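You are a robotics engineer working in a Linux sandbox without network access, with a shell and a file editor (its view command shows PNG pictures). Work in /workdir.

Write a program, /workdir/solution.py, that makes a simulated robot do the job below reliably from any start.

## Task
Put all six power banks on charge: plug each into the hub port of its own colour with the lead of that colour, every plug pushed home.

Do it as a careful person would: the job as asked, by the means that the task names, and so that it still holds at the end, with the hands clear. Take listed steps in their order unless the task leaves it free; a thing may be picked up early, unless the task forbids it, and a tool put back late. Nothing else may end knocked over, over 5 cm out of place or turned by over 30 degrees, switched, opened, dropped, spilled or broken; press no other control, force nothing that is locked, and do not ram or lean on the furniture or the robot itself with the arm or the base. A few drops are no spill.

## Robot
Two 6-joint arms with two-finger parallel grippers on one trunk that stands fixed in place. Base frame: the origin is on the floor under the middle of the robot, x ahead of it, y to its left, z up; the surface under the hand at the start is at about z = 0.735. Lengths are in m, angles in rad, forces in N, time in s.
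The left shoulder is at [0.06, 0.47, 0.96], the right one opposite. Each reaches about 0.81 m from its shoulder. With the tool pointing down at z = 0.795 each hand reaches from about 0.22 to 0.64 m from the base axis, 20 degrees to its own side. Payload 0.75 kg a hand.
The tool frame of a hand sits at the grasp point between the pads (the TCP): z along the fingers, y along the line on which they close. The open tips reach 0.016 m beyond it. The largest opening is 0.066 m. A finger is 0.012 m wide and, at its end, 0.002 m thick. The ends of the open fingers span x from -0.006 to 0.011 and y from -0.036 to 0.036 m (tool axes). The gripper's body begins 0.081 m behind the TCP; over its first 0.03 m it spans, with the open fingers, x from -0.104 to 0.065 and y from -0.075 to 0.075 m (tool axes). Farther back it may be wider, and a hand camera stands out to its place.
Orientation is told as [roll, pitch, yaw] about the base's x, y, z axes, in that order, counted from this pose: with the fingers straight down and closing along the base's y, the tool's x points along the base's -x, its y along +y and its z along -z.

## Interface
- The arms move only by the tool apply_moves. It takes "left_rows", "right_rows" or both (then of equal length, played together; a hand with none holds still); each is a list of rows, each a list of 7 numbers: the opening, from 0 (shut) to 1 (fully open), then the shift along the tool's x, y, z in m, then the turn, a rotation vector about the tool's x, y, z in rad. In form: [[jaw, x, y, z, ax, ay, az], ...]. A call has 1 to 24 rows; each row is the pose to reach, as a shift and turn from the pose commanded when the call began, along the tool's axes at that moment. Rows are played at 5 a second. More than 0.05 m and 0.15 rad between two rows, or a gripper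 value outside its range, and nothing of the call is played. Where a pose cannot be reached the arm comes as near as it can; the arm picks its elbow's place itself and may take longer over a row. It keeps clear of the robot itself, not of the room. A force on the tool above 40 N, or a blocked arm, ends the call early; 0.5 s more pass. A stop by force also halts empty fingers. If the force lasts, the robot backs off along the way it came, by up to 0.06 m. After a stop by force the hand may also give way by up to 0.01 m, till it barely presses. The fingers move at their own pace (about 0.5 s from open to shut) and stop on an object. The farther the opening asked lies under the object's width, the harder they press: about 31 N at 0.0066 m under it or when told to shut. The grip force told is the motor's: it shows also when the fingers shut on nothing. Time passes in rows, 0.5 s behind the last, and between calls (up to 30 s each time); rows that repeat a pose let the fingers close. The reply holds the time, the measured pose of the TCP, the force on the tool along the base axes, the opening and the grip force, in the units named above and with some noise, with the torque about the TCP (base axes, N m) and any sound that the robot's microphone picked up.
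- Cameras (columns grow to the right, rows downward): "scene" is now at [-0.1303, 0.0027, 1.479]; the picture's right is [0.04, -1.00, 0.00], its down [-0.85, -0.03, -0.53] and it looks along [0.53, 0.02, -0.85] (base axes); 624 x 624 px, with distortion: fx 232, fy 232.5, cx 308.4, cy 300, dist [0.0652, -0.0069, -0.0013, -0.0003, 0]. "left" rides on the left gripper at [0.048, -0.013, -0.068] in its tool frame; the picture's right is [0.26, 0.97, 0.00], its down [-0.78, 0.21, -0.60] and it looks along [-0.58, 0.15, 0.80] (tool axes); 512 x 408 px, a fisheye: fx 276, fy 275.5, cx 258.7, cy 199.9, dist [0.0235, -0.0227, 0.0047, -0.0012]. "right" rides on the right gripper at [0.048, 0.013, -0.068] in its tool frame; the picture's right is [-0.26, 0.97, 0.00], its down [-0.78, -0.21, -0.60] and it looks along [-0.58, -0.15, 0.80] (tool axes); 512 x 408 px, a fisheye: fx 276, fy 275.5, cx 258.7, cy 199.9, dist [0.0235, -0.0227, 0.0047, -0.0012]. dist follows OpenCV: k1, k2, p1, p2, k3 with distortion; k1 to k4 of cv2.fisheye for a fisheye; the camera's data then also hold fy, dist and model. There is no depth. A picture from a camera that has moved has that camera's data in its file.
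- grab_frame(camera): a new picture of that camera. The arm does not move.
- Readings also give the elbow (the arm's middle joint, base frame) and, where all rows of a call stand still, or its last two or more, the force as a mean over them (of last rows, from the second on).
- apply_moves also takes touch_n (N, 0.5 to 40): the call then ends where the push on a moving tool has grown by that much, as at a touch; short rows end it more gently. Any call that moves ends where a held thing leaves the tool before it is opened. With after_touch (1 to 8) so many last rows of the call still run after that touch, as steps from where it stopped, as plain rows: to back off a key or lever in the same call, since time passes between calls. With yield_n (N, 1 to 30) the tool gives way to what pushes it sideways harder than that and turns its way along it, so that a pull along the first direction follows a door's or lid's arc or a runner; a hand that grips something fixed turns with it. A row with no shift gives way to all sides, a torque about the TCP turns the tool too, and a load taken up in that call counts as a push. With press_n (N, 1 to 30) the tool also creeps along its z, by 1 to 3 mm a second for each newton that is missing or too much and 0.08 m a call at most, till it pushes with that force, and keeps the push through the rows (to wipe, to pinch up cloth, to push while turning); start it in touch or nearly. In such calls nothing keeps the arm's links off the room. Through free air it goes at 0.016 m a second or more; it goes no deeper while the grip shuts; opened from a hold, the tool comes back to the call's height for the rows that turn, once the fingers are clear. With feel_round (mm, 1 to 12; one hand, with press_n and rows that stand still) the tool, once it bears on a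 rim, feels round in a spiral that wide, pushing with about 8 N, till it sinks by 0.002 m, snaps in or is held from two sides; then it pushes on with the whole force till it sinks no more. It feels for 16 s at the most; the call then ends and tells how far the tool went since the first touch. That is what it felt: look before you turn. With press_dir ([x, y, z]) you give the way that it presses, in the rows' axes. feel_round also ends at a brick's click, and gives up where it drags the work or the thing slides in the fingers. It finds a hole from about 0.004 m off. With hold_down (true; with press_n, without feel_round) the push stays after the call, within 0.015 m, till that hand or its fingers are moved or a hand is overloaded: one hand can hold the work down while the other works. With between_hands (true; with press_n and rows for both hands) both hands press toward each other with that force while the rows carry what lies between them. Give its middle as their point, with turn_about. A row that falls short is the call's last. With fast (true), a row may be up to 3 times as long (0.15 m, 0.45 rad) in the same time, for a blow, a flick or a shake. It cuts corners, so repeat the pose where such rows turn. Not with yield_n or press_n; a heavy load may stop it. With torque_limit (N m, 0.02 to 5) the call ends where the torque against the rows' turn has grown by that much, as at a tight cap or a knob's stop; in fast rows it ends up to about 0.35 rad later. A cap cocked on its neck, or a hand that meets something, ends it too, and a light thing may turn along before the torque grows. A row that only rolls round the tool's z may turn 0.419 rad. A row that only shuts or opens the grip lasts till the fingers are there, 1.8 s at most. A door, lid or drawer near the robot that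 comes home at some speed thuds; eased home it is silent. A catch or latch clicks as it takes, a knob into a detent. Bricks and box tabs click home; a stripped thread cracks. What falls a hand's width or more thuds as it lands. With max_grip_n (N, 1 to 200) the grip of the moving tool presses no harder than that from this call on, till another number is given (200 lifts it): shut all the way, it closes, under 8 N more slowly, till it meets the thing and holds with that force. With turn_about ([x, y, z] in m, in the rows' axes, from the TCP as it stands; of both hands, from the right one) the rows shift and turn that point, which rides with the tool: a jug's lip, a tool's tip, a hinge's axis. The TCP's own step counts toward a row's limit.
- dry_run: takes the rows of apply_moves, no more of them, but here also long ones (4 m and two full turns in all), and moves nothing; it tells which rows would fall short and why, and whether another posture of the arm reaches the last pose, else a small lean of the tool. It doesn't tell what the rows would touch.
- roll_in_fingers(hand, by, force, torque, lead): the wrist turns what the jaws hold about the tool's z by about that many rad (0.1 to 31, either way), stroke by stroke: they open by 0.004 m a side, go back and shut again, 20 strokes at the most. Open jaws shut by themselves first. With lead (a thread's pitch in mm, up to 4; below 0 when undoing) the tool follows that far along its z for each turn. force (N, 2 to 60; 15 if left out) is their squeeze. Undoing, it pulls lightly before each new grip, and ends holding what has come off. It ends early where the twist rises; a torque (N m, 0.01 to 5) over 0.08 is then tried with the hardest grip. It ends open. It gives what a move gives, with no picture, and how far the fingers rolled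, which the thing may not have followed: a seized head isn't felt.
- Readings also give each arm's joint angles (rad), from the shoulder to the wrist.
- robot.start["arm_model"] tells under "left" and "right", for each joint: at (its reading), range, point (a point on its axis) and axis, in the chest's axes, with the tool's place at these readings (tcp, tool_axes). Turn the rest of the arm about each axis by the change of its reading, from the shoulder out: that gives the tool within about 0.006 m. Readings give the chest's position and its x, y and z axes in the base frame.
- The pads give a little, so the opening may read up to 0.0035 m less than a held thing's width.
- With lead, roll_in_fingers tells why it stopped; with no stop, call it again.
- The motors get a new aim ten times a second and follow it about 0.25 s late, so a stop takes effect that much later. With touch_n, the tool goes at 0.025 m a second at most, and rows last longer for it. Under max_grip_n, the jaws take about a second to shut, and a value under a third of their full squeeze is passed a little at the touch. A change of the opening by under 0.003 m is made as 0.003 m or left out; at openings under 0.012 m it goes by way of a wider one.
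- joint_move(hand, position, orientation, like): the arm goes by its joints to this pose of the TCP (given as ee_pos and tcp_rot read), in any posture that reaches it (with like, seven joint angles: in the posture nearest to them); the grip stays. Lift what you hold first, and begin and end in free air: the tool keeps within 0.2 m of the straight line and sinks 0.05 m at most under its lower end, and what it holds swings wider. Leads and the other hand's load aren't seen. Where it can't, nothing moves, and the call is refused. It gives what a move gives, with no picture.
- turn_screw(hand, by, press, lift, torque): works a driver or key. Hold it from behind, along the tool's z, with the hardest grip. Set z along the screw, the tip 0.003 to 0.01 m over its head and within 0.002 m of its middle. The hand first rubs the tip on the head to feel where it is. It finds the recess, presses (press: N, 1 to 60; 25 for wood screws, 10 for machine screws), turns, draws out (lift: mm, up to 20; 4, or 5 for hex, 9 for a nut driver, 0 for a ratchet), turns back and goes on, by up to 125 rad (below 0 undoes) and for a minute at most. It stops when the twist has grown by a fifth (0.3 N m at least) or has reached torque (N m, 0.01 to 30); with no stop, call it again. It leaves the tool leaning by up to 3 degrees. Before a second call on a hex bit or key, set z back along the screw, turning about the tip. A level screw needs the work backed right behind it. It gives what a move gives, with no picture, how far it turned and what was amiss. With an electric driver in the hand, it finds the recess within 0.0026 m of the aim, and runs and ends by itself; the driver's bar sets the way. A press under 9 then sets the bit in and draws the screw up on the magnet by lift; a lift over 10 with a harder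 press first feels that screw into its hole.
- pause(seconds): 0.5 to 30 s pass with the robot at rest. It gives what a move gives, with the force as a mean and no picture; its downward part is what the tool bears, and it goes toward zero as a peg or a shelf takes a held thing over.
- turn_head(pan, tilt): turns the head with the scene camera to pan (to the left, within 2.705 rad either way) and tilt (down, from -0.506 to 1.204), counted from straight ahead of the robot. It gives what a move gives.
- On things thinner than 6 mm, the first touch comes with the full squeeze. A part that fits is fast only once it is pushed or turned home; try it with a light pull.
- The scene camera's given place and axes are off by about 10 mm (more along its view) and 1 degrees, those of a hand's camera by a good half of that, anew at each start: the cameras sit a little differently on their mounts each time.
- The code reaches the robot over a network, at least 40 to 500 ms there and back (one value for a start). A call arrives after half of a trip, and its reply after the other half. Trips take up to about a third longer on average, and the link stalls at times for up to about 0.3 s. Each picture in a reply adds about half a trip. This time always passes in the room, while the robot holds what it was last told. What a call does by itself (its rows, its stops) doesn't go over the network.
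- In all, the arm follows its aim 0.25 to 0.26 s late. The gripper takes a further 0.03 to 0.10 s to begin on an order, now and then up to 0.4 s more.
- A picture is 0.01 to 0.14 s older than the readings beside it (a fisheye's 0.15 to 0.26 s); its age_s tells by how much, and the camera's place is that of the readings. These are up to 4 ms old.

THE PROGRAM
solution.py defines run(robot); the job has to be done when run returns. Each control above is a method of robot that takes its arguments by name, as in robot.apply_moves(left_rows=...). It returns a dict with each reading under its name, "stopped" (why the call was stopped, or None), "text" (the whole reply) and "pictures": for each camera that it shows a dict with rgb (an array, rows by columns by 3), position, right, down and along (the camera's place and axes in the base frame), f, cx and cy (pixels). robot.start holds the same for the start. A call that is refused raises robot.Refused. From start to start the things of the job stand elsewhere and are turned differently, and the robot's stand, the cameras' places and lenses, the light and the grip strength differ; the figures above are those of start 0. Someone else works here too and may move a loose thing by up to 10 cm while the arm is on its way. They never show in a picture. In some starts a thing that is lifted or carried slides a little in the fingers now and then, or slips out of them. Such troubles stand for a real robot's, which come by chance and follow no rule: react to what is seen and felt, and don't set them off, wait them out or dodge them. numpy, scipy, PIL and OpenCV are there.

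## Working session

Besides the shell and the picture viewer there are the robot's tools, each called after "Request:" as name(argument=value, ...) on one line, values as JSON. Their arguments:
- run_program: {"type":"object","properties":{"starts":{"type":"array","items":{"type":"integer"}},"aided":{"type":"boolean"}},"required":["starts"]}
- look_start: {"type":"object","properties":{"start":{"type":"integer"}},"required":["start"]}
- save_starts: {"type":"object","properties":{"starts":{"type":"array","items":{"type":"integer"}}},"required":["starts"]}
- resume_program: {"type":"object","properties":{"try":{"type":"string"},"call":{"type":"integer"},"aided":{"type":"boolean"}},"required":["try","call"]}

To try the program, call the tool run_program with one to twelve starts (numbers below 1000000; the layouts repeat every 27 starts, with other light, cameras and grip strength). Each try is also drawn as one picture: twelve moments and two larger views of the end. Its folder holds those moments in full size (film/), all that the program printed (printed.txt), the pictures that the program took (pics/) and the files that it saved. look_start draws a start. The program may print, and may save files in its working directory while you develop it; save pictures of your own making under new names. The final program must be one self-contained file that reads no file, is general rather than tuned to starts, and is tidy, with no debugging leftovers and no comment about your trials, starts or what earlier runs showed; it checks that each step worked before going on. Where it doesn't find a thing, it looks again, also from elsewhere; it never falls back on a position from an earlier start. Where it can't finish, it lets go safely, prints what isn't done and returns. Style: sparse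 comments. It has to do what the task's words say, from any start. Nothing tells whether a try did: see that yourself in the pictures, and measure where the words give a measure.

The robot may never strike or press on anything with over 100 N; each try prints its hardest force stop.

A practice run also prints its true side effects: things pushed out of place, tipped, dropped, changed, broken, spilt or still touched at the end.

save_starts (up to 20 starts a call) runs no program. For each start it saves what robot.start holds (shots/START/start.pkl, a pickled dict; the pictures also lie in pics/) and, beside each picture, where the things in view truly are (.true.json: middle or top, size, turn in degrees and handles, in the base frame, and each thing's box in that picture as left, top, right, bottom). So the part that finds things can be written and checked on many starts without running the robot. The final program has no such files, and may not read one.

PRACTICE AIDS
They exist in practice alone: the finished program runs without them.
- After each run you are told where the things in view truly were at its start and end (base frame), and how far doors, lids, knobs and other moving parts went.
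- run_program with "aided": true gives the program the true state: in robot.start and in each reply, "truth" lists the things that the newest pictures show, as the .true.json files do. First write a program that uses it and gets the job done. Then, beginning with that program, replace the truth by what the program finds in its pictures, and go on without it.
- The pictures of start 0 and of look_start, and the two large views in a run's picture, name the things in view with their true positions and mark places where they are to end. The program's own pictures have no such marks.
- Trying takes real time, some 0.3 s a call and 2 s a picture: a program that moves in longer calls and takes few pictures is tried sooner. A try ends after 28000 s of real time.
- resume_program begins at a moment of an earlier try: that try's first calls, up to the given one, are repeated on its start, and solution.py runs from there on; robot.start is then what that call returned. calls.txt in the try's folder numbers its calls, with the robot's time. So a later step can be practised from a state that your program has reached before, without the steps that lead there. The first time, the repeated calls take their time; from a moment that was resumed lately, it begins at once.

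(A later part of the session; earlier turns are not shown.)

Request:
run_program(starts=[4,2,14,25])

```text
start 4: the program ran to its end; ended at 1690 s after 1135 calls; force stops 1, the hardest at 40 N; side effects: none; picture: runs/032_start4/film.png
truly, at the start (base frame, m): short red lead middle [0.382, 0.292, 0.737]; wide red plug middle [0.452, 0.332, 0.739], turned -65.0 degrees; narrow red plug middle [0.47, 0.297, 0.739], turned -65.0 degrees; short yellow lead middle [0.235, 0.227, 0.737]; wide yellow plug middle [0.313, 0.261, 0.739], turned -80.0 degrees; narrow yellow plug middle [0.321, 0.222, 0.739], turned -80.0 degrees; short green lead middle [0.315, 0.46, 0.737]; wide green plug middle [0.398, 0.437, 0.739], turned -120.0 degrees; narrow green plug middle [0.379, 0.401, 0.739], turned -120.0 degrees; short blue lead middle [0.442, -0.258, 0.739]; wide blue plug middle [0.518, -0.249, 0.739], turned -100.0 degrees; narrow blue plug middle [0.511, -0.289, 0.739], turned -100.0 degrees; short pink lead middle [0.446, -0.459, 0.737]; wide pink plug middle [0.504, -0.396, 0.739], turned -56.0 degrees; narrow pink plug middle [0.527, -0.429, 0.739], turned -56.0 degrees; short white lead middle [0.311, -0.273, 0.737]
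truly, at the end (base frame, m): short red lead middle [0.297, 0.143, 0.781]; wide red plug middle [0.352, 0.161, 0.763], turned -93.0 degrees; narrow red plug middle [0.401, 0.129, 0.808], turned -93.0 degrees; short yellow lead middle [0.303, 0.034, 0.776]; wide yellow plug middle [0.319, 0.08, 0.743], turned -67.0 degrees; narrow yellow plug middle [0.398, 0.073, 0.808], turned -92.0 degrees; short green lead middle [0.28, 0.01, 0.777]; wide green plug middle [0.309, 0.059, 0.74], turned -71.0 degrees; narrow green plug middle [0.392, 0.018, 0.808], turned -92.0 degrees; short blue lead middle [0.305, -0.031, 0.779]; wide blue plug middle [0.342, -0.007, 0.763], turned -93.0 degrees; narrow blue plug middle [0.392, -0.037, 0.808], turned -93.0 degrees; short pink lead middle [0.287, -0.092, 0.78]; wide pink plug middle [0.339, -0.063, 0.763], turned -93.0 degrees; narrow pink plug middle [0.388, -0.093, 0.808], turned -93.0 degrees; short white lead middle [0.285, -0.15, 0.78]
ch, approached as far as the arm can: row 1 (row 1: the arm would meet the robot's body; short by 0.039 m and 0.017 rad)", 'stops so far: 1, the hardest at 40 N']
                                                                                                                                                                                                                                                                                                                                                                                                                                                                                                                                                                                                                                                                                                                                                                                                                                                                                                                                                                                                                                                                                                                                                                                                                                                                                        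                                                                                                                                                                                                                                                                                                                                                                                                                                                                                                                                                                                                                                                                                                                                                                                                                                                                                                                                                                                                                                                                                                    
RESULT 11 home; tries 36 missing gW

start 2: the program ran to its end; ended at 1316 s after 651 calls; force stops 0; side effects: none; picture: runs/032_start2/film.png
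truly, at the start (base frame, m): short red lead middle [0.353, 0.172, 0.737]; wide red plug middle [0.428, 0.212, 0.739], turned -76.0 degrees; narrow red plug middle [0.439, 0.174, 0.739], turned -76.0 degrees; short yellow lead middle [0.288, 0.146, 0.738]; wide yellow plug middle [0.368, 0.128, 0.74], turned -117.0 degrees; narrow yellow plug middle [0.359, 0.092, 0.739], turned -118.0 degrees; short green lead middle [0.356, 0.264, 0.737]; wide green plug middle [0.413, 0.328, 0.739], turned -55.0 degrees; narrow green plug middle [0.436, 0.295, 0.739], turned -55.0 degrees; short blue lead middle [0.389, -0.501, 0.737]; wide blue plug middle [0.474, -0.495, 0.739], turned -100.0 degrees; narrow blue plug middle [0.468, -0.534, 0.739], turned -100.0 degrees; short pink lead middle [0.272, -0.614, 0.737]; wide pink plug middle [0.349, -0.576, 0.739], turned -78.0 degrees; narrow pink plug middle [0.358, -0.615, 0.739], turned -78.0 degrees; short white lead middle [0.401, -0.407, 0.737]
truly, at the end (base frame, m): short red lead middle [0.23, -0.063, 0.752]; wide red plug middle [0.3, -0.008, 0.74], turned -53.0 degrees; narrow red plug middle [0.248, -0.019, 0.742], turned -99.0 degrees; short yellow lead middle [0.291, -0.08, 0.765]; wide yellow plug middle [0.335, -0.047, 0.763], turned -89.0 degrees; narrow yellow plug middle [0.387, -0.074, 0.808], turned -89.0 degrees; short green lead middle [0.239, -0.083, 0.761]; wide green plug middle [0.336, -0.103, 0.763], turned -89.0 degrees; narrow green plug middle [0.293, -0.029, 0.741], turned 119.0 degrees; short blue lead middle [0.389, -0.501, 0.737]; wide blue plug middle [0.474, -0.495, 0.739], turned -100.0 degrees; narrow blue plug middle [0.468, -0.534, 0.739], turned -100.0 degrees; short pink lead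 middle [0.272, -0.614, 0.737]; wide pink plug middle [0.349, -0.576, 0.739], turned -78.0 degrees; narrow pink plug middle [0.358, -0.615, 0.739], turned -78.0 degrees; short white lead middle [0.401, -0.407, 0.737]
, [-0.075, 0.047, 0.034], [-0.098, 0.055, 0.041], [-0.121, 0.056, 0.05], [-0.145, 0.054, 0.051]]
could not follow the green cord; trying again
                                                                                                                                                                                                                                                                                                                                                                                                                                                                                                                                                                                                                                                                                                                                                                                                                                                                                                                                                                                                                                                                                                                                                                                                                                                                                                                                                                                                                                                                                                                                                                                                                                                                                                                                                                                                                                                                                                                                                                                                                                                                                                                        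                                                                                                                                                                                                                                                                    
RESULT 4 home; tries 29 missing rN gN bW bN pW pN wW wN

start 14: the program ran to its end; ended at 1520 s after 937 calls; force stops 0; side effects: none; picture: runs/032_start14/film.png
truly, at the start (base frame, m): short red lead middle [0.424, 0.148, 0.737]; wide red plug middle [0.48, 0.212, 0.739], turned -55.0 degrees; narrow red plug middle [0.504, 0.18, 0.739], turned -55.0 degrees; short yellow lead middle [0.274, 0.09, 0.737]; wide yellow plug middle [0.344, 0.14, 0.739], turned -68.0 degrees; narrow yellow plug middle [0.36, 0.103, 0.739], turned -68.0 degrees; short green lead middle [0.439, 0.336, 0.737]; wide green plug middle [0.521, 0.312, 0.739], turned -120.0 degrees; narrow green plug middle [0.502, 0.277, 0.739], turned -120.0 degrees; short blue lead middle [0.25, -0.497, 0.737]; wide blue plug middle [0.33, -0.468, 0.739], turned -84.0 degrees; narrow blue plug middle [0.335, -0.508, 0.739], turned -84.0 degrees; short pink lead middle [0.373, -0.597, 0.737]; wide pink plug middle [0.457, -0.582, 0.739], turned -94.0 degrees; narrow pink plug middle [0.456, -0.622, 0.739], turned -94.0 degrees; short white lead middle [0.28, -0.369, 0.737]
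truly, at the end (base frame, m): short red lead middle [0.348, 0.013, 0.781]; wide red plug middle [0.405, 0.033, 0.763], turned -104.0 degrees; narrow red plug middle [0.449, -0.007, 0.808], turned -104.0 degrees; short yellow lead middle [0.34, -0.038, 0.765]; wide yellow plug middle [0.392, -0.022, 0.763], turned -104.0 degrees; narrow yellow plug middle [0.435, -0.062, 0.808], turned -104.0 degrees; short green lead middle [0.321, -0.094, 0.785]; wide green plug middle [0.378, -0.076, 0.763], turned -103.0 degrees; narrow green plug middle [0.421, -0.115, 0.808], turned -104.0 degrees; short blue lead middle [0.307, -0.149, 0.779]; wide blue plug middle [0.365, -0.13, 0.763], turned -104.0 degrees; narrow blue plug middle [0.406, -0.169, 0.808], turned -104.0 degrees; short pink lead middle [0.294, -0.201, 0.777]; wide pink plug middle [0.351, -0.185, 0.763], turned -104.0 degrees; narrow pink plug middle [0.394, -0.224, 0.808], turned -104.0 degrees; short white lead middle [0.199, -0.275, 0.737]
l1   p 65 0.80 SLID(0.71) s 17 0.74 hold [-21.9  -0.2  14.6] 5.9 tip [-1.   1.2  0.1] [-0.1 -0.8  0.4]
[926]s 15 0.71
could not make out the port; trying again
                                                                                                                                                                                                                                                                                                                                                                                                                                                                                                                                                                                                                                                                                                                                                                                                                                                                                                                                                                                                                                                                                                                                                                                                                                                                     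                                                                                                                                                                                                                                                                                                                                                                                                                                                                                                                                                                                                                                                                                                                                                                                                                                                                                                                                                                                                                                                                                                                       
RESULT 10 home; tries 35 missing wW wN

start 25: the program ran to its end; ended at 1379 s after 778 calls; force stops 0; side effects: none; picture: runs/032_start25/film.png
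truly, at the start (base frame, m): short red lead middle [0.55, 0.27, 0.738]; wide red plug middle [0.609, 0.33, 0.739], turned -53.0 degrees; narrow red plug middle [0.633, 0.298, 0.739], turned -53.0 degrees; short yellow lead middle [0.443, 0.254, 0.737]; wide yellow plug middle [0.528, 0.266, 0.739], turned -95.0 degrees; narrow yellow plug middle [0.525, 0.226, 0.739], turned -95.0 degrees; short green lead middle [0.416, 0.374, 0.737]; wide green plug middle [0.502, 0.372, 0.739], turned -105.0 degrees; narrow green plug middle [0.492, 0.333, 0.739], turned -105.0 degrees; short blue lead middle [0.503, -0.307, 0.738]; wide blue plug middle [0.586, -0.28, 0.739], turned -89.0 degrees; narrow blue plug middle [0.587, -0.32, 0.739], turned -89.0 degrees; short pink lead middle [0.494, -0.455, 0.737]; wide pink plug middle [0.562, -0.403, 0.739], turned -66.0 degrees; narrow pink plug middle [0.578, -0.439, 0.739], turned -66.0 degrees; short white lead middle [0.439, -0.301, 0.737]
truly, at the end (base frame, m): short red lead middle [0.391, 0.105, 0.781]; wide red plug middle [0.447, 0.123, 0.763], turned -99.0 degrees; narrow red plug middle [0.494, 0.086, 0.808], turned -99.0 degrees; short yellow lead middle [0.383, 0.044, 0.78]; wide yellow plug middle [0.438, 0.067, 0.763], turned -99.0 degrees; narrow yellow plug middle [0.484, 0.031, 0.808], turned -99.0 degrees; short green lead middle [0.374, -0.012, 0.781]; wide green plug middle [0.429, 0.012, 0.763], turned -99.0 degrees; narrow green plug middle [0.475, -0.025, 0.808], turned -99.0 degrees; short blue lead middle [0.368, -0.064, 0.768]; wide blue plug middle [0.42, -0.044, 0.763], turned -100.0 degrees; narrow blue plug middle [0.465, -0.079, 0.808], turned -100.0 degrees; short pink lead middle [0.355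, -0.122, 0.78]; wide pink plug middle [0.411, -0.099, 0.763], turned -99.0 degrees; narrow pink plug middle [0.457, -0.134, 0.809], turned -99.0 degrees; short white lead middle [0.347, -0.179, 0.782]
 [ 0.2  0.2 -0.4]
[772]  seat s 83 0.92 p 61 0.94 [-0.5 -0.1  0.2] [-0.1  0.6 -0.1]
[774]  seat s 49 1.00 p 48 0.91 [-0.2  0.   0.2] [-0.2  1.8 -0.3]
CHECKED 12 774
                                                                                                                                                                                                                                                                                                                                                                                                                                                                                                                                                                                                                                                                                                                                                                                                                                                                                                                                                                                                                                                                                                                                                                                                                                                                                                                                                                                                                                                                                                                                                                                                                                                                                                                                                                                                                                                                                                                                                                                                                                                                                                                 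                                                                                                                                                                                                                                                                           
RESULT 12 home; tries 22 missing
```

```bash
cd /workdir; cat summ.py; python3 summ.py 032 | cut -c1-220 | head -300
```

```text
import sys,re,glob
def summ(f,only=False):
    out=[]; line=''; al=0; pushes=[]; gl=0
    def flush():
        nonlocal line,al,pushes
        if al: line+=' al%d'%al; al=0
        if pushes: line+=' push<%s,%s>%s'%(pushes[-1][0],pushes[-1][1],'*' if any(p[2] for p in pushes) else ''); pushes=[]
    for l in open(f):
        calls=re.findall(r'\[(\d+)\]',l); t=re.sub(r'^(\[\d+\])+','',l).strip()
        if calls: n=calls[-1]
        if t.startswith('PLAN'):
            m=re.match(r'PLAN (\w+) (\w+) plug cost (\S+) (\w+) (\S+) (\w+) (dock|\S)',t); line+='[%s] %s%s c%s %s %s%s%s:'%(n,m[2][0],m[1][0].upper(),m[3],m[4][0],m[5],' T'*(m[6]=='True'),'' if m[7]=='dock' else ' RELAY')
        elif t.startswith(('mid','near','open')): line+=' '+t[0]+(t.split()[1][1:] if t.split()[1][0]=='0' else '1')
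        elif re.match(r'al\d',t):
            if pushes: flush()
            al+=1
        elif t.startswith('push'):
            m=re.match(r'push (\S+) \[ *(\S+)',t); pushes.append((m[1],m[2],'snap' in t))
        elif t.startswith('seat'):
            flush(); m=re.search(r'p (\d+) (\S+) \[ *(\S+)',t); line+=' seat(%s,%s,%s)'%(m[1],m[2],m[3])
        elif t.startswith(('HOME','STEP')):
            flush(); w=t.split(); out.append(line+' '+w[0]+' '+w[2][0]+w[1][0].upper()); line=''
        elif t.startswith('EDGE') or 'ing again' in t or 'Traceback' in t or 'Error' in t or t.startswith('NOTE'):
            flush(); out.append(line+' !! [%s] '%n+t.replace('; trying again','')); line=''
        elif t.startswith(('TUG','AGAIN')): w=t.split(); line+='[%s] %s %s%s %s'%(n,w[0],w[2][0],w[1][0].upper(),' '.join(w[4:6]))
        elif t.startswith('FERRY'): line+='[%s] '%n+re.sub(r'\.\d?| (?= )','',t)
        elif t.startswith('line'): line+=' L'+t.split()[2]+t.split()[3][0]+' '
        elif t.startswith('tug'): line+=' '+' '.join(t.split()[2:6])
        elif t.startswith('CHECKED'): out.append(line+' '+t); line=''
        elif t.startswith('SHORT'): flush(); line+=' '+t[:70]
        elif t.startswith('RESULT'): out.append(t)
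        if 'SLID' in t: line+=' SLID'
    for l in out:
        if not only or not re.search(r'^( L\w+ )*\[\d+\] \w\w c\S+ \w \S+: m\S+ n\S+ o\S+ al\d push<[^>]*>\* seat\([^)]*\) HOME',l): print(l)
if __name__=='__main__':
    only='-q' in sys.argv
    for a in sys.argv[1:]:
        for d in sorted(glob.glob('runs/'+a+('*' if '_' not in a else ''))): print('==',d[5:]); summ(d+'/printed.txt',only)
== 032_start14
 !! [24] EDGE [200. 202.]
 L55T  !! [37] NOTE yellow is in the lane of red
 L56T  !! [39] NOTE draw wide yellow plug 0.40 0.00 [18.2 41.2] bend [226.   69.5 737. ]
 !! [39] NOTE draw narrow yellow plug 1.28 0.00 [ 47.3 -37. ] bend [226.   69.5 737. ]
[39] yW c0.40 l 0.35 RELAY: m.98 n.89 o.87 STEP yW
 L56T  !! [57] NOTE yellow is in the lane of red
 L57T [59] FERRY yellow left 28 [-50 8] -0 -1,-6 0.93 width 2.6 STEP yW
 L56T [79] FERRY red left 28 [-50 144] -0 4,-4 0.90 width 1.6 STEP rW
 L55T [99] rW c0.00 l 0.45: m1 n.91 o.83 al3 push<16.0,9.4>* seat(60,0.98,-0.1) HOME rW
[151] TUG rN left 3 -1,-2 0.99 width 1.8 STEP rN
[168] rN c0.01 l 0.45: m1 n.98 o.91 al2 push<16.0,9.8>* seat(50,1.00,0.6) HOME rN
 L55T [208] yW c0.06 r 0.35: m1 n.85 o.82 al3 push<9.5,0.7> al2 push<16.0,10.>* seat(62,1.00,0.2) HOME yW
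[253] yN c0.00 r 0.45: m1 n.76 o.74 al3 push<16.0,9.2>* seat(50,1.00,1.) HOME yN
 L56T [289] FERRY green left 28 [-50 -33] -0 -5,-2 0.97 width 1.4 STEP gW
 L54T [311] gW c0.06 r 0.35: m1 n.80 o.77 al3 push<16.0,11.2>* seat(63,1.00,0.4) HOME gW
[349] gN c0.00 r 0.45: m1 n.78 o.75 al3 push<16.0,10.>* seat(47,0.94,0.8) HOME gN
 L52T [383] FERRY blue right 27 [ -35 -104] -0 SHORT ["right hand out of reach, approached as far as the arm can: row !! [383] the right hand was stopped
 L56T [389] FERRY blue right 29 [-50 -89] -0 SHORT ["right hand out of reach, approached as far as the arm can: row !! [389] the right hand was stopped
 L56T  !! [395] NOTE draw wide blue plug 0.72 0.00 [60.  -0.8] bend [ 201.9 -496.6  737. ]
 !! [395] NOTE draw narrow blue plug 0.48 0.00 [60.  -1.8] bend [ 201.9 -496.6  737. ]
[395] bN c0.48 r 0.0 RELAY: m.98 n.95 o.78 STEP bN
 L55T [412] FERRY blue right 27 [ -35 -104] -0 -2,-7 0.97 width 1.8 STEP bW
 L56T [434] bW c0.06 r 0.45: m.99 n.84 o.76 al3 push<16.0,11.>* seat(60,1.00,0.4) HOME bW
[470] bN c0.06 r 0.35: m.98 n.70 o.70 al6 push<16.0,8.6>* seat(50,1.00,-0.) HOME bN
 L55T  !! [510] NOTE draw wide pink plug 0.13 0.00 [29.8  3.4] bend [ 326.6 -587.6  737. ]
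 !! [510] NOTE draw narrow pink plug 0.10 0.00 [29.4 -6.1] bend [ 326.6 -587.6  737. ]
[510] pN c0.10 r 0.12 RELAY: m1 n.97 o.95 STEP pN
 L55T [526] FERRY pink right 27 [ -35 -145] -0 -8,-1 0.96 width 1.9 STEP pW
 L54T [550] pW c0.24 r 0.25: m.99 n.88 o.81 SLID al4 push<18.0,9.5>* seat(60,0.95,-0.1) HOME pW
[597] pN c0.24 r 0.25: m.98 n.93 o.95 al3 push<16.0,7.6>* seat(52,1.00,0.3) HOME pN
 L56T [636] wW c0.84 r 0.25: m.92 n.78 o.74 !! [644] found no way for the wide white plug
 L56T [651] wW c0.84 r 0.25: m.91 n.83 o.70 !! [659] found no way for the wide white plug
 L55T [666] FERRY white right 27 [ 40 -291] -17 -4,-1 0.87 width 1.4 STEP wW
 L55T [688] wW c0.72 r 0.25: m.90 n.76 o.73 !! [697] found no way for the wide white plug
 L56T [704] wW c0.70 r 0.25: m.85 n.75 o.74 !! [713] found no way for the wide white plug
 L56T [720] FERRY white right 28 [ 40 -291] -17 -4,-1 0.91 width 1.6 STEP wW
 L56T [742] wW c0.72 r 0.25: m.87 n.76 o.72 !! [751] found no way for the wide white plug
 L55T [758] wW c0.71 r 0.25: m.89 n.80 o.74 !! [767] found no way for the wide white plug
 L55T [774] FERRY white right 27 [ 40 -291] -17 -3,-2 0.89 width 1.6 STEP wW
 L56T [797] wW c1.03 r 0.12: m.86 n.82 o.77 al2 !! [820] could not make out the port
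 L38F  L54F  L55T  !! [844] NOTE draw narrow white plug 2.72 0.00 [ 47.8 -36.2] bend [ 162.9 -256.9  737. ]
[844] wN c2.72 r 0.0 RELAY: m.89 n.92 o.83 STEP wN
 L56T  !! [862] NOTE draw narrow white plug 1.86 0.00 [ 55.8 -22.2] bend [ 190.1 -322.6  737. ]
[862] wN c1.86 r 0.0 RELAY: m.90 n.90 o.93 STEP wN
 L54F  L55T [879] FERRY white right 27 [ 40 -291] -17 -3,-8 0.89 width 1.9 STEP wW
 L55T [902] wW c0.76 r 0.12: m.91 n.82 o.73 SLID SLID SLID al2 !! [926] could not make out the port
RESULT 10 home; tries 35 missing wW wN
== 032_start2
 !! [24] EDGE [200. 198.]
 L56T  !! [47] NOTE yellow lies on red
 L56T [49] FERRY yellow left 28 [-50 23] 34 -1,-19 0.97 width 2.2 STEP yW
 L56T [68] FERRY red left 28 [ 25 279] -0 0,-1 0.90 width 1.9 STEP rW
 L57T [88] FERRY red left 27 [ 10 264] -0 -2,-3 0.69 width 2.4 STEP rW
 L56T  !! [108] NOTE draw wide red plug 0.29 0.00 [55.6 22.4] bend [206.3 113.1 737. ]
 !! [108] NOTE draw narrow red plug 0.49 0.00 [59.9 -4. ] bend [206.3 113.1 737. ]
[108] rW c0.29 l 0.35 RELAY: m1 n.92 o.88 STEP rW
 L55T [125] FERRY red left 27 [ 10 264] -0 2,-3 0.75 width 1.7 STEP rW
 L57T [146] FERRY red left 27 [ 10 264] -0 SHORT ["left hand out of reach, approached as far as the arm can: row  !! [146] the left hand was stopped
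 L56T [152] FERRY red left 28 [ 10 264] -0 SHORT ["left hand out of reach, approached as far as the arm can: row  !! [152] the left hand was stopped
 L56T  !! [158] NOTE draw wide red plug 0.41 0.00 [57.1 18.3] bend [205.  126.5 737. ]
 !! [158] NOTE draw narrow red plug 0.52 0.00 [59.4 -8.1] bend [205.  126.5 737. ]
[158] rW c0.41 l 0.35 RELAY: m.99 n.95 o.83 STEP rW
[174] rW c0.03 l 0.45: m1 n.79 o.92 al5 push<16.0,10.>* seat(60,1.00,0.) HOME rW
[221] rN c0.76 l 0.12 RELAY: m.94 n.91 o.96 STEP rN
[238] rN c0.68 l 0.35 RELAY: m.92 n.96 o.92 STEP rN
[256] rN c0.46 l 0.25: m.98[258] rN c0.62 l 0.0 RELAY: m.98 n.91 o.97 STEP rN
[276] rN c0.67 l 0.25 RELAY: m.91 n.86 o.81 STEP rN
[295] rN c0.67 l 0.25: m.98[297] rN c0.62 l 0.0 RELAY: m1 n.94 o.92 STEP rN
[314] rN c0.67 l 0.35 RELAY: m.92 n.86 o.73 STEP rN
 L54T [333] yW c1.22 r 0.0: m.94 n.93 o.90 al9 push<16.0,9.8>* seat(60,0.92,0.3) HOME yW
[381] yN c0.30 r 0.25: m1 n1 o.88 al2 push<16.0,9.>* seat(51,0.98,0.8) HOME yN
 L56T [413] FERRY green left 30 [160 267] -0 -1,1 0.97 width 1.9 STEP gW
 L57T [433] FERRY green left 27 [160 267] -0 -6,-5 0.89 width 1.9 STEP gW
 L57T  !! [454] NOTE draw wide green plug 0.12 0.00 [28.1 10.6] bend [354.8 119.7 737. ]
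 !! [454] NOTE draw narrow green plug 1.53 0.00 [21.  21.4] bend [354.8 119.7 737. ]
[454] gW c0.12 l 0.35 RELAY: m1 n.91 o.84 STEP gW
 L56T [472] FERRY green left 28 [160 267] -0 -4,-4 0.98 width 1.9 STEP gW
 L55T [491] FERRY green left 25 [160 267] -0 -5,-4 0.95 width 1.7 STEP gW
 L56T  !! [511] NOTE draw wide green plug 0.16 0.00 [27.7 11.4] bend [361.  117.8 737. ]
 !! [511] NOTE draw narrow green plug 1.79 0.00 [32.6 31. ] bend [361.  117.8 737. ]
[511] gW c0.16 l 0.35 RELAY: m1 n.87 o.83 STEP gW
 L56T [529] FERRY green left 28 [160 267] -0 1,6 0.85 width 1.9 STEP gW
[547] gW c1.57 l 0.12 RELAY: m.96 n.96 o.81 STEP gW
[563] gW c0.24 r 0.25: m.97 n.76 o.83 al2 push<16.0,12.>* seat(61,1.00,0.4) HOME gW
[610] TUG gN right 14 -7,1 0.97 width 2.2 STEP gN
 !! [637] found no grip on the green cord
 seat(63,0.98,0.2) !! [649] could not follow the green cord
RESULT 4 home; tries 29 missing rN gN bW bN pW pN wW wN
== 032_start25
 !! [24] EDGE [302. 308.]
 L56T  !! [49] NOTE draw wide red plug 0.69 0.00 [-0.7 30. ] bend [503.4 240.1 737. ]
 !! [49] NOTE draw narrow red plug 0.78 0.00 [27.8 11.2] bend [503.4 240.1 737. ]
[49] rW c0.69 l 0.35 RELAY: m.87 n.80 o.73 STEP rW
 L55T  !! [67] NOTE draw wide red plug 0.59 0.00 [45.1 39.6] bend [500.4 259.9 737. ]
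 !! [67] NOTE draw narrow red plug 2.21 0.00 [20.2 22.2] bend [500.4 259.9 737. ]
[67] rW c0.59 l 0.45 RELAY: m1 n.97 o.91 STEP rW
 L55T [84] FERRY red left 27 [-50 129] -0 -1,-3 0.93 width 1.8 STEP rW
 L55T [110] rW c0.00 l 0.45: m.99 n.75 o.86 al2 push<16.0,8.7>* seat(59,1.00,-1.) HOME rW
[151] rN c0.06 l 0.35: m1 n.79 o.85 al2 push<16.0,8.6>* seat(46,0.92,0.4) HOME rN
 L54T [190] FERRY yellow left 25 [-35 23] -0 -1,4 0.98 width 2.1 STEP yW
 L56T [215] yW c0.00 l 0.45: m.92 n.75 o.57 al2 push<18.0,10.9>* seat(56,0.95,0.5) HOME yW
[258] yN c0.01 l 0.45: m1 n.77 o.85 al2 push<18.0,9.>* seat(41,0.82,0.5) HOME yN
 L55T [300] FERRY green left 27 [-35 -33] -0 -4,0 0.97 width 2.4 STEP gW
 L55T [323] gW c0.05 l 0.45: m.97 n.68 o.73 al2 push<16.0,3.>* seat(56,0.92,0.4) HOME gW
[370] gN c0.32 r 0.55: m.96 n.83 o.83 al4 push<18.0,9.6>* seat(47,0.98,0.8) HOME gN
 L51T  !! [408] NOTE draw narrow blue plug 1.60 0.00 [ 58.  -15.4] bend [ 452.3 -326.3  737. ]
[408] bN c1.60 r 0.35 RELAY: m1 n.82 o.66 STEP bN
 L54T [426] FERRY blue right 27 [-35 -89] -0 -3,8 0.95 width 1.8 STEP bW
 L52T [449] bW c0.00 r 0.45: m.96 n.85 o.83 al2 push<18.0,9.6>* seat(62,1.00,0.2) HOME bW
[482] bN c0.00 r 0.45: m1 n.88 o.79 al2 push<18.0,9.>* seat(50,1.00,-0.5) HOME bN
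 L54T [517] FERRY pink right 27 [ -35 -145] -0 0,6 0.91 width 2.4 STEP pW
 L56T [541] pW c0.00 r 0.45: m.95 n.82 o.84 al3 push<18.0,7.1>* seat(62,1.00,-0.1) HOME pW
[589] pN c0.00 r 0.45: m.98 n.93 o.83 al2 push<16.0,7.8>* seat(47,0.94,0.4) HOME pN
 L55T  !! [626] NOTE draw narrow white plug 0.06 0.00 [30.   0.4] bend [ 386.3 -316.4  737. ]
[626] wN c0.06 r 0.25 RELAY: m.85 n.69 o.74 STEP wN
 L55T [644] FERRY white right 27 [ 10 -276] -17 -1,7 0.96 width 2.4 STEP wW
 L53T [667] wW c0.00 r 0.45: m.85 n.79 o.81 al2 push<16.0,9.>* seat(57,0.86,-0.6) HOME wW
[708] wN c0.00 r 0.45: m.94 n.93 o.64 SLID al4 push<16.0,6.6>* seat(40,0.77,-0.4) HOME wN
 seat(64,1.00,-0.9) seat(49,0.98,0.1) seat(65,1.00,0.2) seat(52,1.00,0.2) seat(65,1.00,-0.1) seat(49,0.98,-0.2) seat(61,0.95,-0.) seat(51,0.98,-1.6) seat(65,1.00,-0.) seat(48,0.94,0.1) seat(61,0.94,-0.5) seat(48,0.91,-0.
RESULT 12 home; tries 22 missing
== 032_start4
 !! [26] EDGE [200. 198.]
 L56T  !! [49] NOTE draw wide red plug -0.00 0.00 [27.8 11.4] bend [330.8 281.3 737. ]
 !! [49] NOTE draw narrow red plug 0.13 0.00 [44.8  3.8] bend [330.8 281.3 737. ]
[49] rW c-0.00 l 0.25 RELAY: m.98 n.94 o.86 STEP rW
 L54T [66] FERRY red left 27 [-35 129] -0 -3,-4 0.95 width 1.9 STEP rW
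 L56T [88] rW c0.06 l 0.35: m.99 n.84 o.83 al4 push<18.0,9.5>* seat(62,1.00,0.) HOME rW
[134] rN c0.06 l 0.35: m.98 n.95 o.76 al3 push<16.0,8.6>* seat(50,0.98,0.2) HOME rN
 L55T  !! [176] NOTE draw wide yellow plug 0.97 0.00 [56.9 19.1] bend [186.2 220.5 737. ]
 !! [176] NOTE draw narrow yellow plug 1.49 0.00 [57.3 17.8] bend [186.2 220.5 737. ]
[176] yW c0.97 l 0.12 RELAY: m.99 n.95 o.96 STEP yW
 L56T [192] FERRY yellow left 28 [-35 23] -0 -4,-2 0.92 width 1.5 STEP yW
 L56T [214] yW c0.06 l 0.35: m1 n.86 o.80 al6 push<16.0,9.8>* seat(62,1.00,0.4) HOME yW
[264] yN c0.06 l 0.35: m1 n.98 o.94 al2 push<18.0,8.2>* seat(49,0.96,0.5) HOME yN
 L56T [305] FERRY green left 28 [-35 -33] -0 -2,1 0.91 width 2.0 STEP gW
 L54T [328] gW c0.20 l 0.35: m.96 n.87 o.81 !! [337] found no way for the wide green plug
 L54T [344] gW c0.20 l 0.35: m.99 n.84 o.81 !! [353] found no way for the wide green plug
 L55T [362] gN c0.22 l 0.35: m1 n.90 o.71 al2 push<22.0,3.2> al3 push<16.0,8.>* seat(49,0.96,0.3) HOME gN
 seat(49,0.96,0.2)[425] TUG gW left 15 -3,2 0.97 width 0.0 !! [428] missed the green cord
 seat(51,1.00,0.3) !! [463] found no grip on the green cord
 seat(48,0.94,0.1)[475] TUG gW left 16 -1,-1 0.99 width 0.3 !! [477] missed the green cord
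 seat(47,0.92,0.1) !! [511] found no grip on the green cord
 seat(44,0.86,0.2)[523] TUG gW left 16 0,-1 0.98 width 0.2 !! [525] missed the green cord
 seat(50,0.98,0.4)[559] TUG gW left 18 0,0 0.99 width 0.0 !! [561] missed the green cord
 L56T [586] FERRY blue right 27 [ -35 -104] -0 -4,6 0.97 width 1.7 STEP bW
 L55T [608] bW c0.65 r 0.12: m1 n.91 o.88 al3 push<16.0,10.8>* seat(51,0.94,0.1) HOME bW
[646] bN c0.96 r 0.0 RELAY: m1 n.98 o.89 STEP bN
[665] bN c0.06 r 0.35: m1 n.79 o.80 al3 push<22.0,1.1> al4 push<16.0,8.3>* seat(50,1.00,0.5) HOME bN
 L56T [749] FERRY pink right 28 [ -35 -175] 17 SHORT ['stops so far: 1, the hardest at 40 N', 'stopped in row 1 (righ !! [751] the right hand was stopped
 L56T [769] FERRY pink right 28 [ -35 -175] 17 -6,2 0.99 width 1.9 STEP pW
 L55T [791] pW c0.65 r 0.12: m1 n.99 o.95 SLID SLID al4 push<16.0,9.7>* seat(64,0.98,-0.1) HOME pW
[837] pN c0.21 r 0.35: m.95 n.96 o.85 al3 push<18.0,6.2>* seat(47,0.94,0.3) HOME pN
 L56T [886] FERRY white right 28 [ 10 -276] -17 -2,-3 0.80 width 2.4 STEP wW
 L55T [909] wW c0.67 r 0.25: m.87 n.73 o.71 al2 push<16.0,9.5>* seat(64,0.89,-0.2) HOME wW
[949] wN c0.06 r 0.35: m.93 n.94 o.78 SLID al4 push<16.0,7.4>* seat(48,0.92,-0.2) HOME wN
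 seat(49,0.96,0.3)[1017] TUG gW left 15 -1,0 0.99 width 1.7 STEP gW
[1071] TUG gW right 16 -4,6 0.85 width 1.2 STEP gW
[1096] gW c0.00 l 0.45: m.88 n.81 o.79 al2 SHORT ["left hand out of reach, approached as far as the arm can: row  !! [1117] the left hand was stopped
 SHORT ["left hand out of reach, approached as far as the arm can: row  SHORT ["left hand out of reach, approached as far as the arm can: row  !! [1117] the left hand was stopped
 SHORT ["left hand out of reach, approached as far as the arm can: row  SHORT ["left hand out of reach, approached as far as the arm can: row  !! [1117] the left hand was stopped
 SHORT ["left hand out of reach, approached as far as the arm can: row  SHORT ["left hand out of reach, approached as far as the arm can: row  !! [1117] the left hand was stopped
 SHORT ["left hand out of reach, approached as far as the arm can: row  SHORT ["left hand out of reach, approached as far as the arm can: row  !! [1117] the left hand was stopped
 SHORT ["left hand out of reach, approached as far as the arm can: row  SHORT ["left hand out of reach, approached as far as the arm can: row  SHORT ["left hand out of reach, approached as far as the arm can: row  !! [11
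RESULT 11 home; tries 36 missing gW
```

```bash
cd /workdir; grep -h "SHORT" runs/032_start*/printed.txt | cut -c1-330 | uniq -c | head -30; grep -h "^S \|]S \[" runs/032_start*/printed.txt | cut -c1-200
```

```text
      1    SHORT ["right hand out of reach, approached as far as the arm can: row 19 (row 19: the arm would meet the robot's body; short by 0.028 m and 0.0 rad)"]
      1    SHORT ["right hand out of reach, approached as far as the arm can: row 17 (row 17: the arm would meet the robot's body; short by 0.027 m and 0.0 rad)"]
      1    SHORT ["left hand out of reach, approached as far as the arm can: row 16 (row 16: the arm would meet the robot's body; short by 0.026 m and 0.0 rad)"]
      1    SHORT ["left hand out of reach, approached as far as the arm can: row 15 (row 15: the arm would meet the robot's body; short by 0.028 m and 0.0 rad)"]
      1 [751]   SHORT ['stops so far: 1, the hardest at 40 N', 'stopped in row 1 (right hand): the force on the tool passed its limit at 40 N (the readings are from after the stop); the commanded pose is now the measured one']
      1    SHORT ["left hand out of reach, approached as far as the arm can: row 1 (row 1: the arm would meet the robot's body; short by 0.014 m and 0.017 rad)", 'stops so far: 1, the hardest at 40 N']
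      2    SHORT ["left hand out of reach, approached as far as the arm can: row 1 (row 1: the arm would meet the robot's body; short by 0.023 m and 0.017 rad)", 'stops so far: 1, the hardest at 40 N']
      1    SHORT ["left hand out of reach, approached as far as the arm can: row 1 (row 1: the arm would meet the robot's body; short by 0.037 m and 0.017 rad)", 'stops so far: 1, the hardest at 40 N']
      2    SHORT ["left hand out of reach, approached as far as the arm can: row 1 (row 1: the arm would meet the robot's body; short by 0.024 m and 0.017 rad)", 'stops so far: 1, the hardest at 40 N']
      1    SHORT ["left hand out of reach, approached as far as the arm can: row 1 (row 1: the arm would meet the robot's body; short by 0.023 m and 0.017 rad)", 'stops so far: 1, the hardest at 40 N']
      2    SHORT ["left hand out of reach, approached as far as the arm can: row 1 (row 1: the arm would meet the robot's body; short by 0.024 m and 0.017 rad)", 'stops so far: 1, the hardest at 40 N']
      1    SHORT ["left hand out of reach, approached as far as the arm can: row 1 (row 1: the arm would meet the robot's body; short by 0.041 m and 0.017 rad)", 'stops so far: 1, the hardest at 40 N']
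      1    SHORT ["left hand out of reach, approached as far as the arm can: row 1 (row 1: the arm would meet the robot's body; short by 0.037 m and 0.017 rad)", 'stops so far: 1, the hardest at 40 N']
      2    SHORT ["left hand out of reach, approached as far as the arm can: row 1 (row 1: the arm would meet the robot's body; short by 0.039 m and 0.017 rad)", 'stops so far: 1, the hardest at 40 N']
S [ 381.9 -119.8  735. ] [  0.    0.  -13.7] [(array([-0.3, -1.2, -0.4]), array([ 2.9, -1.9, -3.3])), (array([ 0.3,  1.2, -0. ]), array([ 1.8, -0.3, -3.1]))]
S [ 383.3 -119.3  735. ] [  0.   0. -14.] [(array([-0.5, -1.7, -0. ]), array([ 2.9, -1.9, -3.5])), (array([ 0.5,  1.7, -0.1]), array([ 1.8, -0.3, -3.2]))]
S [ 351.8 -140.6  735. ] [0.  0.  1.1] [(array([ 0.1, -2.3,  2.8]), array([ 2.1, -2.5, -4.9])), (array([-0.1,  2.3, -1.2]), array([-2.5, -0.5,  2.6]))]
S [441.7 -32.5 735. ] [ 0.   0.  -8.2] [(array([-0.1, -0.6, -1.6]), array([-1.1,  0.3,  2.8])), (array([ 0.1,  0.6, -1.7]), array([1.7, 1.3, 1.8]))]
S [357.9   4.8 735. ] [ 0.   0.  -3.4] [(array([ 0. ,  0.2, -1.4]), array([ 0.3,  0.2, -0.7])), (array([-0. , -0.2, -0.2]), array([-1.1, -0.4,  1.6]))]
```

View /workdir/runs/032_start2/film.png

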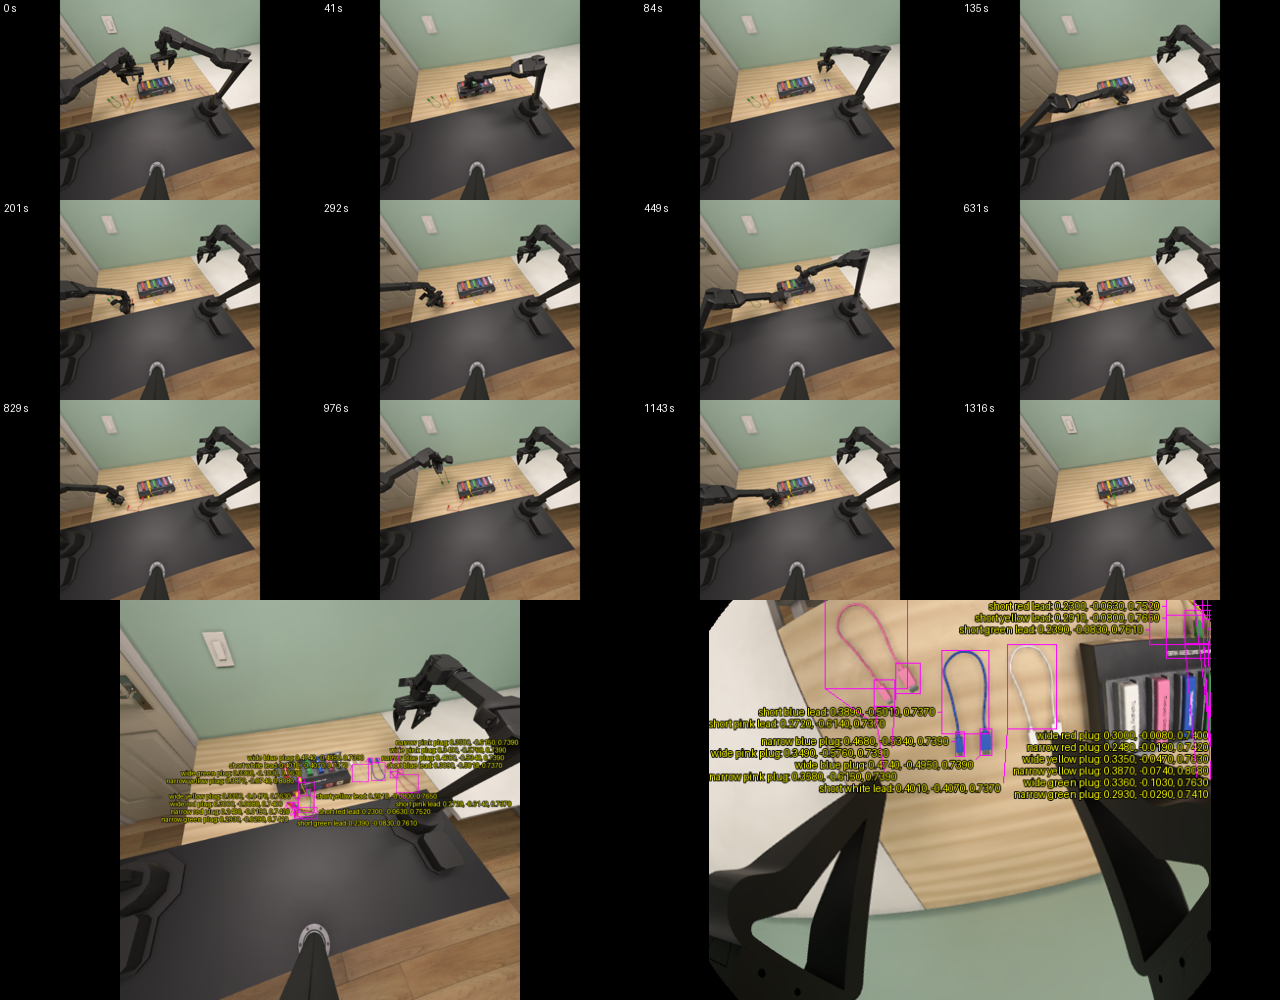

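```bash
cd /workdir; cat x_plat.py; echo ------; cat plat.py; echo -----; cat dev.py; cat t_play.py; cat res.py; cat build.py
```

```text
def run(robot):
    job=JOB[0]=Job(Rec(robot))
    for arm in job.arms: arm.other=job.arms[arm is job.arms[0]]
    arm=job.arms[0]
    for a in job.arms: a.move(job.rest_pose(a))
    first=True
    for y in (0.15,0.4,-0.1):
      for turn in (-np.pi/2,):
        for lean,tilt in ((0,0),(0.3,0),(0.5,0),(0.7,0),(0,0.5),(0.3,0.5),(0.5,0.5)):
            H=pose(R=rot(lean*EY))@upright((0,0,0),turn,tilt)@pose(-TIP*EZ)
            xs=np.arange(0.28,0.09,-0.01)
            poses=[pose((0.3,y,0.95))@H]+[pose((x,y,TABLE))@H for x in xs]
            r=robot.dry_run(left_rows=arm.rows(poses,0.3))
            if first: print(r); first=False
            room=Room(pose((0.6,0,TABLE)),set(),0.2)
            c=clearance(poses[1:],0.02,room); st=arm.strain(poses[1:])
            print(y,lean,tilt,'mine ok to %.2f'%xs[(c>0.005)].min(),'strain %.2f %.2f'%(st[0],st[10]),'|',r['text'][:230].replace('\n',' '))
------
from dev import *
p=loadpic('runs/019_start0/pics/045_right.png'); s=loadpic('runs/019_start0/pics/044_scene.png')
print(p.cam[:3,3])
ims=[]
im=p.rgb.astype(np.uint8).copy()
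# scene ray through the platform's front edge
xs=np.arange(0.1,0.35,.001); ys=np.arange(-.05,.2,.005)
top,_=s.from_above(s.rgb,xs,ys,TABLE); prof=top.mean((1,2)); print([(round(x,3),int(v)) for x,v in zip(xs[90:160:4],prof[90:160:4])])
xe=.213
for z,c in ((.735,(255,0,0)),(.785,(0,255,0)),(.835,(0,0,255)),(.885,(255,255,0))):
    x=s.cam[0,3]+(xe-s.cam[0,3])*(s.cam[2,3]-z)/(s.cam[2,3]-TABLE); print(z,x)
    for y in np.arange(-.1,.7,.02):
        uv=p.pixels(np.array([x,y,z])); cv2.circle(im,tuple(np.rint(uv).astype(int).tolist()),1,c,-1)
for y in np.arange(-.1,.7,.02):
    uv=p.pixels(np.array([.237,y,TABLE])); cv2.circle(im,tuple(np.rint(uv).astype(int).tolist()),1,(255,0,255),-1)
mont([im],'tmp/m.png',1,2)
-----
import glob,pickle,json,sys,os
src=''.join(open(f).read() for f in sorted(glob.glob('/workdir/src/*.py')))
open('/workdir/tmp/all.py','w').write(src)
exec(compile(src,'/workdir/tmp/all.py','exec'))
def loadpic(path):
    d=json.load(open(path.replace('.png','.json'))); d['rgb']=cv2.imread(path)[:,:,::-1].copy(); return Picture(d)
from mont import mont
np.set_printoptions(suppress=True,linewidth=200,precision=3)
def topic(d):
    p=Picture(dict(rgb=d['rgb'],f=d['lens'][0][0],fy=d['lens'][0][1],cx=d['lens'][1][0],cy=d['lens'][1][1],dist=d['lens'][2],model='fisheye',position=d['cam'][:3,3],right=d['cam'][:3,0],down=d['cam'][:3,1],along=d['cam'][:3,2]))
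    if d.get('mount') is not None: p.hidden=finger_shadow(p,d['mount'],d['width'],2)
    return p
def log(*a): print(*a)
def show(T): return '%s %s'%(T[:3,3]*1e3,rotvec(T)/DEG)
def shots(run):
    if isinstance(run,int): run=sorted(glob.glob('/workdir/runs/%03d_*'%run))[0]
    elif not run.startswith('/'): run=sorted(glob.glob('/workdir/runs/'+run+'*'))[0]
    L=pickle.load(open(run+'/shots.pkl','rb')); out={}
    F=sorted([f for f in glob.glob(run+'/pics/*.png') if 'scene' not in f],key=lambda f:int(os.path.basename(f).split('_')[0]))[-len(L):]
    for d,f in zip(L,F):
        assert d['hand'] in os.path.basename(f)
        d['file']=f; out[d['n']]=d
    return out
def getpic(d):
    if 'rgb' not in d: d['rgb']=cv2.imread(d['file'])[:,:,::-1].copy()
    return topic(d)

def sheet(S,ns,out,cols=3,scale=0.8,crop=None,over=None):
    ims=[]
    for n in ns:
        d=S[n]; p=getpic(d); im=d['rgb'].copy()
        if over: im=over(d,p,im)
        im=np.ascontiguousarray(im[::-1,::-1])
        if crop: im=im[crop[1]:crop[3],crop[0]:crop[2]]
        im=cv2.resize(np.ascontiguousarray(im),None,fx=scale,fy=scale,interpolation=cv2.INTER_CUBIC if scale>1 else cv2.INTER_AREA)
        cv2.putText(im,'%d %s'%(n,d['tag']),(3,14),0,0.5,(0,255,255),1); ims.append(im)
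    mont(ims,out,cols,1.0,flip=False)
from dev import *
P=pickle.load(open(sorted(glob.glob('runs/'+sys.argv[1]+'*'))[0]+'/plays.pkl','rb'))
lo,hi=int(sys.argv[2]),int(sys.argv[3])
np.set_printoptions(precision=1,linewidth=250)
for p in P:
    if lo<=p['n']<=hi: print(p['n'],p['hand'][0],'read',p['read'][:3,3]*1e3,'z',p['read'][:3,2]*100,'aim',p['last'][-1][:3,3]*1e3,'F',p['force'],'q',np.array(p['raw'])*57.3,'lag',p['lag']*1e3)
# python3 res.py RUN CALL [colours to work on]: builds solution.py for resuming that try at that call
import sys,pickle,subprocess,re
from dev import shots
run,call=sys.argv[1],int(sys.argv[2]); S=shots(run)
n=min(k for k in S if k>call); d=S[n]
st=pickle.load(open('shots/%d/start.pkl'%(int(re.search(r'start(\d+)',run)[1])%27),'rb'))
keep={k:st[k] for k in ('arm_model','chest position','chest axes')}
only=[int(c) for c in sys.argv[3]] if len(sys.argv)>3 else list(range(6))
open('tmp/xres.py','w').write('''
_init=Job.__init__
def init(self,robot):
    robot.start=dict(robot.start)
    print('resume keys',[k for k in ('arm_model','chest position') if k in robot.start])
    for k,v in %r.items(): robot.start.setdefault(k,v)
    _init(self,robot); self.home=%r; self.offered=%r
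    for k in self.home: self.pushes[k]=2
    for c in range(6):
        if c not in %r: self.tries[c]=25; LIMIT[0]+=25
    LIMIT[0]-=len(self.home)+6
    for a in self.arms: self.rise(a)
Job.__init__=init
'''%(keep,d['home'],d['offered'],only))
subprocess.run('python3 build.py xlib.py tmp/xres.py',shell=True); print(d['home'],d['offered'])
import glob,sys
src=''.join(open(f).read() for f in sorted(glob.glob('/workdir/src/*.py')))
for f in sys.argv[1:]: src+='\n'+open(f).read()
open('/workdir/solution.py','w').write(src)
```

```bash
cd /workdir; python3 t_play.py 032_start4 1112 1125 | cut -c1-250; python3 t_play.py 032_start4 745 754 | cut -c1-250;  python3 t_play.py 032_start14 383 386 | cut -c1-250; python3 t_play.py 032_start2 146 150 | cut -c1-250
```

```text
1112 l read [321.   52.9 775.9] z [ 51.  -2. -86.] aim [318.8  48.7 774. ] F [-3.8  9.1  3.8] q [ 69.   37.8   0.   97.3 -45.3  41.3 100.1] lag [-4.5 -7.2  7.9 -5.4  8.3  0.5]
1114 l read [318.7  47.8 775.2] z [ 50.2  -3.2 -86.4] aim [321.8  45.9 774.6] F [-5.9  9.5  2.1] q [ 69.1  38.1   0.   96.7 -44.4  40.7  98.9] lag [  9.3  -3.7   8.5 -12.2  11.7   6.4]
1116 l read [323.1  49.9 774.6] z [ 49.1  -3.4 -87. ] aim [326.2  47.3 775.7] F [-5.   7.1  1.1] q [ 68.2  38.1   0.   96.6 -43.4  40.2  97.8] lag [ 7.1 -1.8 10.1 -8.6  6.9  3.4]
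1118 l read [278.1  52.2 782.3] z [ 51.1  -3.3 -85.9] aim [272.6  49.7 788.3] F [ 3.2 -9.7 -7.6] q [ 74.2  35.    0.  101.5 -45.8  42.3 105.6] lag [-12.2  18.1  -8.7  -2.9   1.3 -10.1]
1119 l read [277.1  54.4 755.9] z [ 51.8  -2.1 -85.5] aim [270.8  49.  752.5] F [-1.   7.4  4. ] q [ 74.5  38.8   0.  101.3 -48.9  40.7 109.4] lag [-11.1  -8.5   7.2 -11.1  13.2  -5.1]
1120 l read [277.2  54.1 755.5] z [ 51.8  -2.2 -85.5] aim [270.6  48.8 752.4] F [-1.6  8.6  5. ] q [ 74.5  38.9   0.  101.2 -48.9  40.7 109.4] lag [-11.8  -7.3   6.3 -11.3  12.7  -5.1]
1121 l read [277.3  53.9 755.6] z [ 51.8  -2.1 -85.5] aim [270.6  48.8 752.4] F [0.1 0.8 0.3] q [ 74.5  38.9   0.  101.2 -49.   40.7 109.8] lag [-11.5  -7.    5.8 -12.3  13.3   1.2]
1122 l read [276.8  53.8 755.5] z [ 51.7  -2.2 -85.6] aim [254.5  52.3 792.4] F [ 3.5 -6.3 -4.4] q [ 74.6  38.9   0.  101.2 -49.   40.7 109.5] lag [0. 0. 0. 0. 0. 0.]
1123 l read [276.8  53.9 755.5] z [ 51.7  -2.2 -85.6] aim [256.6  52.  788. ] F [ 2.2 -6.8 -5.8] q [ 74.6  38.8   0.  101.2 -49.   40.7 109.5] lag [0. 0. 0. 0. 0. 0.]
1124 l read [276.7  54.  755.6] z [ 51.7  -2.3 -85.6] aim [256.6  52.1 788. ] F [ 1.7 -6.8 -5.1] q [ 74.6  38.8   0.  101.2 -49.   40.8 109.5] lag [0. 0. 0. 0. 0. 0.]
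1125 l read [276.7  54.1 755.6] z [ 51.7  -2.2 -85.6] aim [256.5  52.3 788.1] F [ 2.1 -6.5 -4.8] q [ 74.6  38.8   0.  101.2 -49.   40.8 109.5] lag [0. 0. 0. 0. 0. 0.]
745 r read [374.6 -33.5 856.4] z [ 29.7  -2.1 -95.5] aim [377.7 -30.4 869.6] F [ 0.9  0.7 -5.9] q [ 59.9  38.    0.   74.1 -17.7  61.4  72.5] lag [ 3.2 21.2  6.2 -3.2  2.5  4.9]
746 r read [374.7 -33.1 857.5] z [ 29.7  -1.9 -95.5] aim [377.7 -30.4 869.6] F [ 1.4  2.3 -6.1] q [ 59.9  37.9   0.   74.1 -17.6  61.4  72.5] lag [ 3.1 19.4  5.5 -2.1  2.5  3.9]
748 r read [ 461.6 -444.8  902.6] z [ -1.    3.4 -99.9] aim [ 462.3 -445.2  903.4] F [-9.2 -0.8 -1.2] q [  2.6  14.9   0.  101.3   2.3  64.3   3.5] lag [-6.8 -1.2  5.1 17.6 -4.  -9.4]
750 r read [ 405.6 -485.4  779.3] z [ -1.    3.9 -99.9] aim [ 403.2 -489.8  776.5] F [ 2.2 -1.5  3.9] q [ -3.8  21.7   0.  120.9   3.7  38.3  48.3] lag [  1.7  -5.9  -3.4  32.4   2.9 -21.7]
752 r read [ 404.7 -487.3  769. ] z [ -0.8   3.9 -99.9] aim [ 402.2 -493.9  766.5] F [0.9 0.1 4.3] q [ -4.2  23.2   0.  121.2   3.8  36.4  47.6] lag [  8.1  -5.3  -3.1  33.4   2.  -23.6]
753 r read [ 405.3 -489.9  768.2] z [ -0.9   4.  -99.9] aim [ 407.4 -496.2  768.6] F [-7.4  1.1  4.4] q [ -4.6  23.4   0.  121.    3.9  36.4  47.4] lag [  5.5  -1.4   6.   35.5   1.9 -26.6]
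754 r read [ 406.2 -489.8  755. ] z [ -0.5   4.  -99.9] aim [ 402.5 -495.6  753.8] F [ 0.7 -1.3  4.2] q [ -4.6  25.5   0.  121.1   4.2  34.   46.9] lag [  5.2  -0.9  -5.1  39.1  -2.6 -31.7]
384 r read [ 213.1 -508.5  838.7] z [-49.6  27.7 -82.3] aim [ 209.5 -510.3  774.7] F [ 1.8 -2.   4.2] q [ -20.4    7.4    0.   137.8    5.3   69.  -147.1] lag [0. 0. 0. 0. 0. 0.]
385 r read [ 224.5 -516.3  860.7] z [-50.7  28.1 -81.5] aim [ 229.3 -519.5  865.2] F [-1.2  1.1 -6.7] q [ -21.1    6.     0.   133.7    4.7   75.5 -147.1] lag [ 4.9 19.5 10.5  2.1 -2.1 -0.1]
386 r read [ 223.9 -515.8  899.4] z [-50.7  28.3 -81.4] aim [ 227.9 -518.5  904.9] F [-0.7  0.3 -5.2] q [ -21.1   -0.2    0.   131.5    4.7   83.8 -146.4] lag [ 4.6 19.  13.   1.7 -6.2 -1.5]
147 l read [211.6 139.2 835.7] z [-47.4  -3.5 -88. ] aim [210.4 142.9 769.2] F [ 2.3 -1.7  3.5] q [ 52.7  24.7   0.  106.1  25.6  67.7 128.3] lag [0. 0. 0. 0. 0. 0.]
148 l read [225.3 139.9 858. ] z [-47.7  -3.1 -87.9] aim [229.6 134.2 869.5] F [-0.8 -0.1 -7. ] q [ 51.1  23.5   0.  102.9  24.3  72.5 129.6] lag [ 0.1 20.9 17.9 -0.9 -6.3 -2.4]
149 l read [224.8 138.2 895.5] z [-47.7  -3.3 -87.9] aim [229.3 134.9 908.3] F [-0.6  1.3 -6.9] q [ 51.3  19.7   0.  100.6  23.8  77.9 132.5] lag [ 2.6 24.  17.8  3.9 -9.5  3.7]
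```

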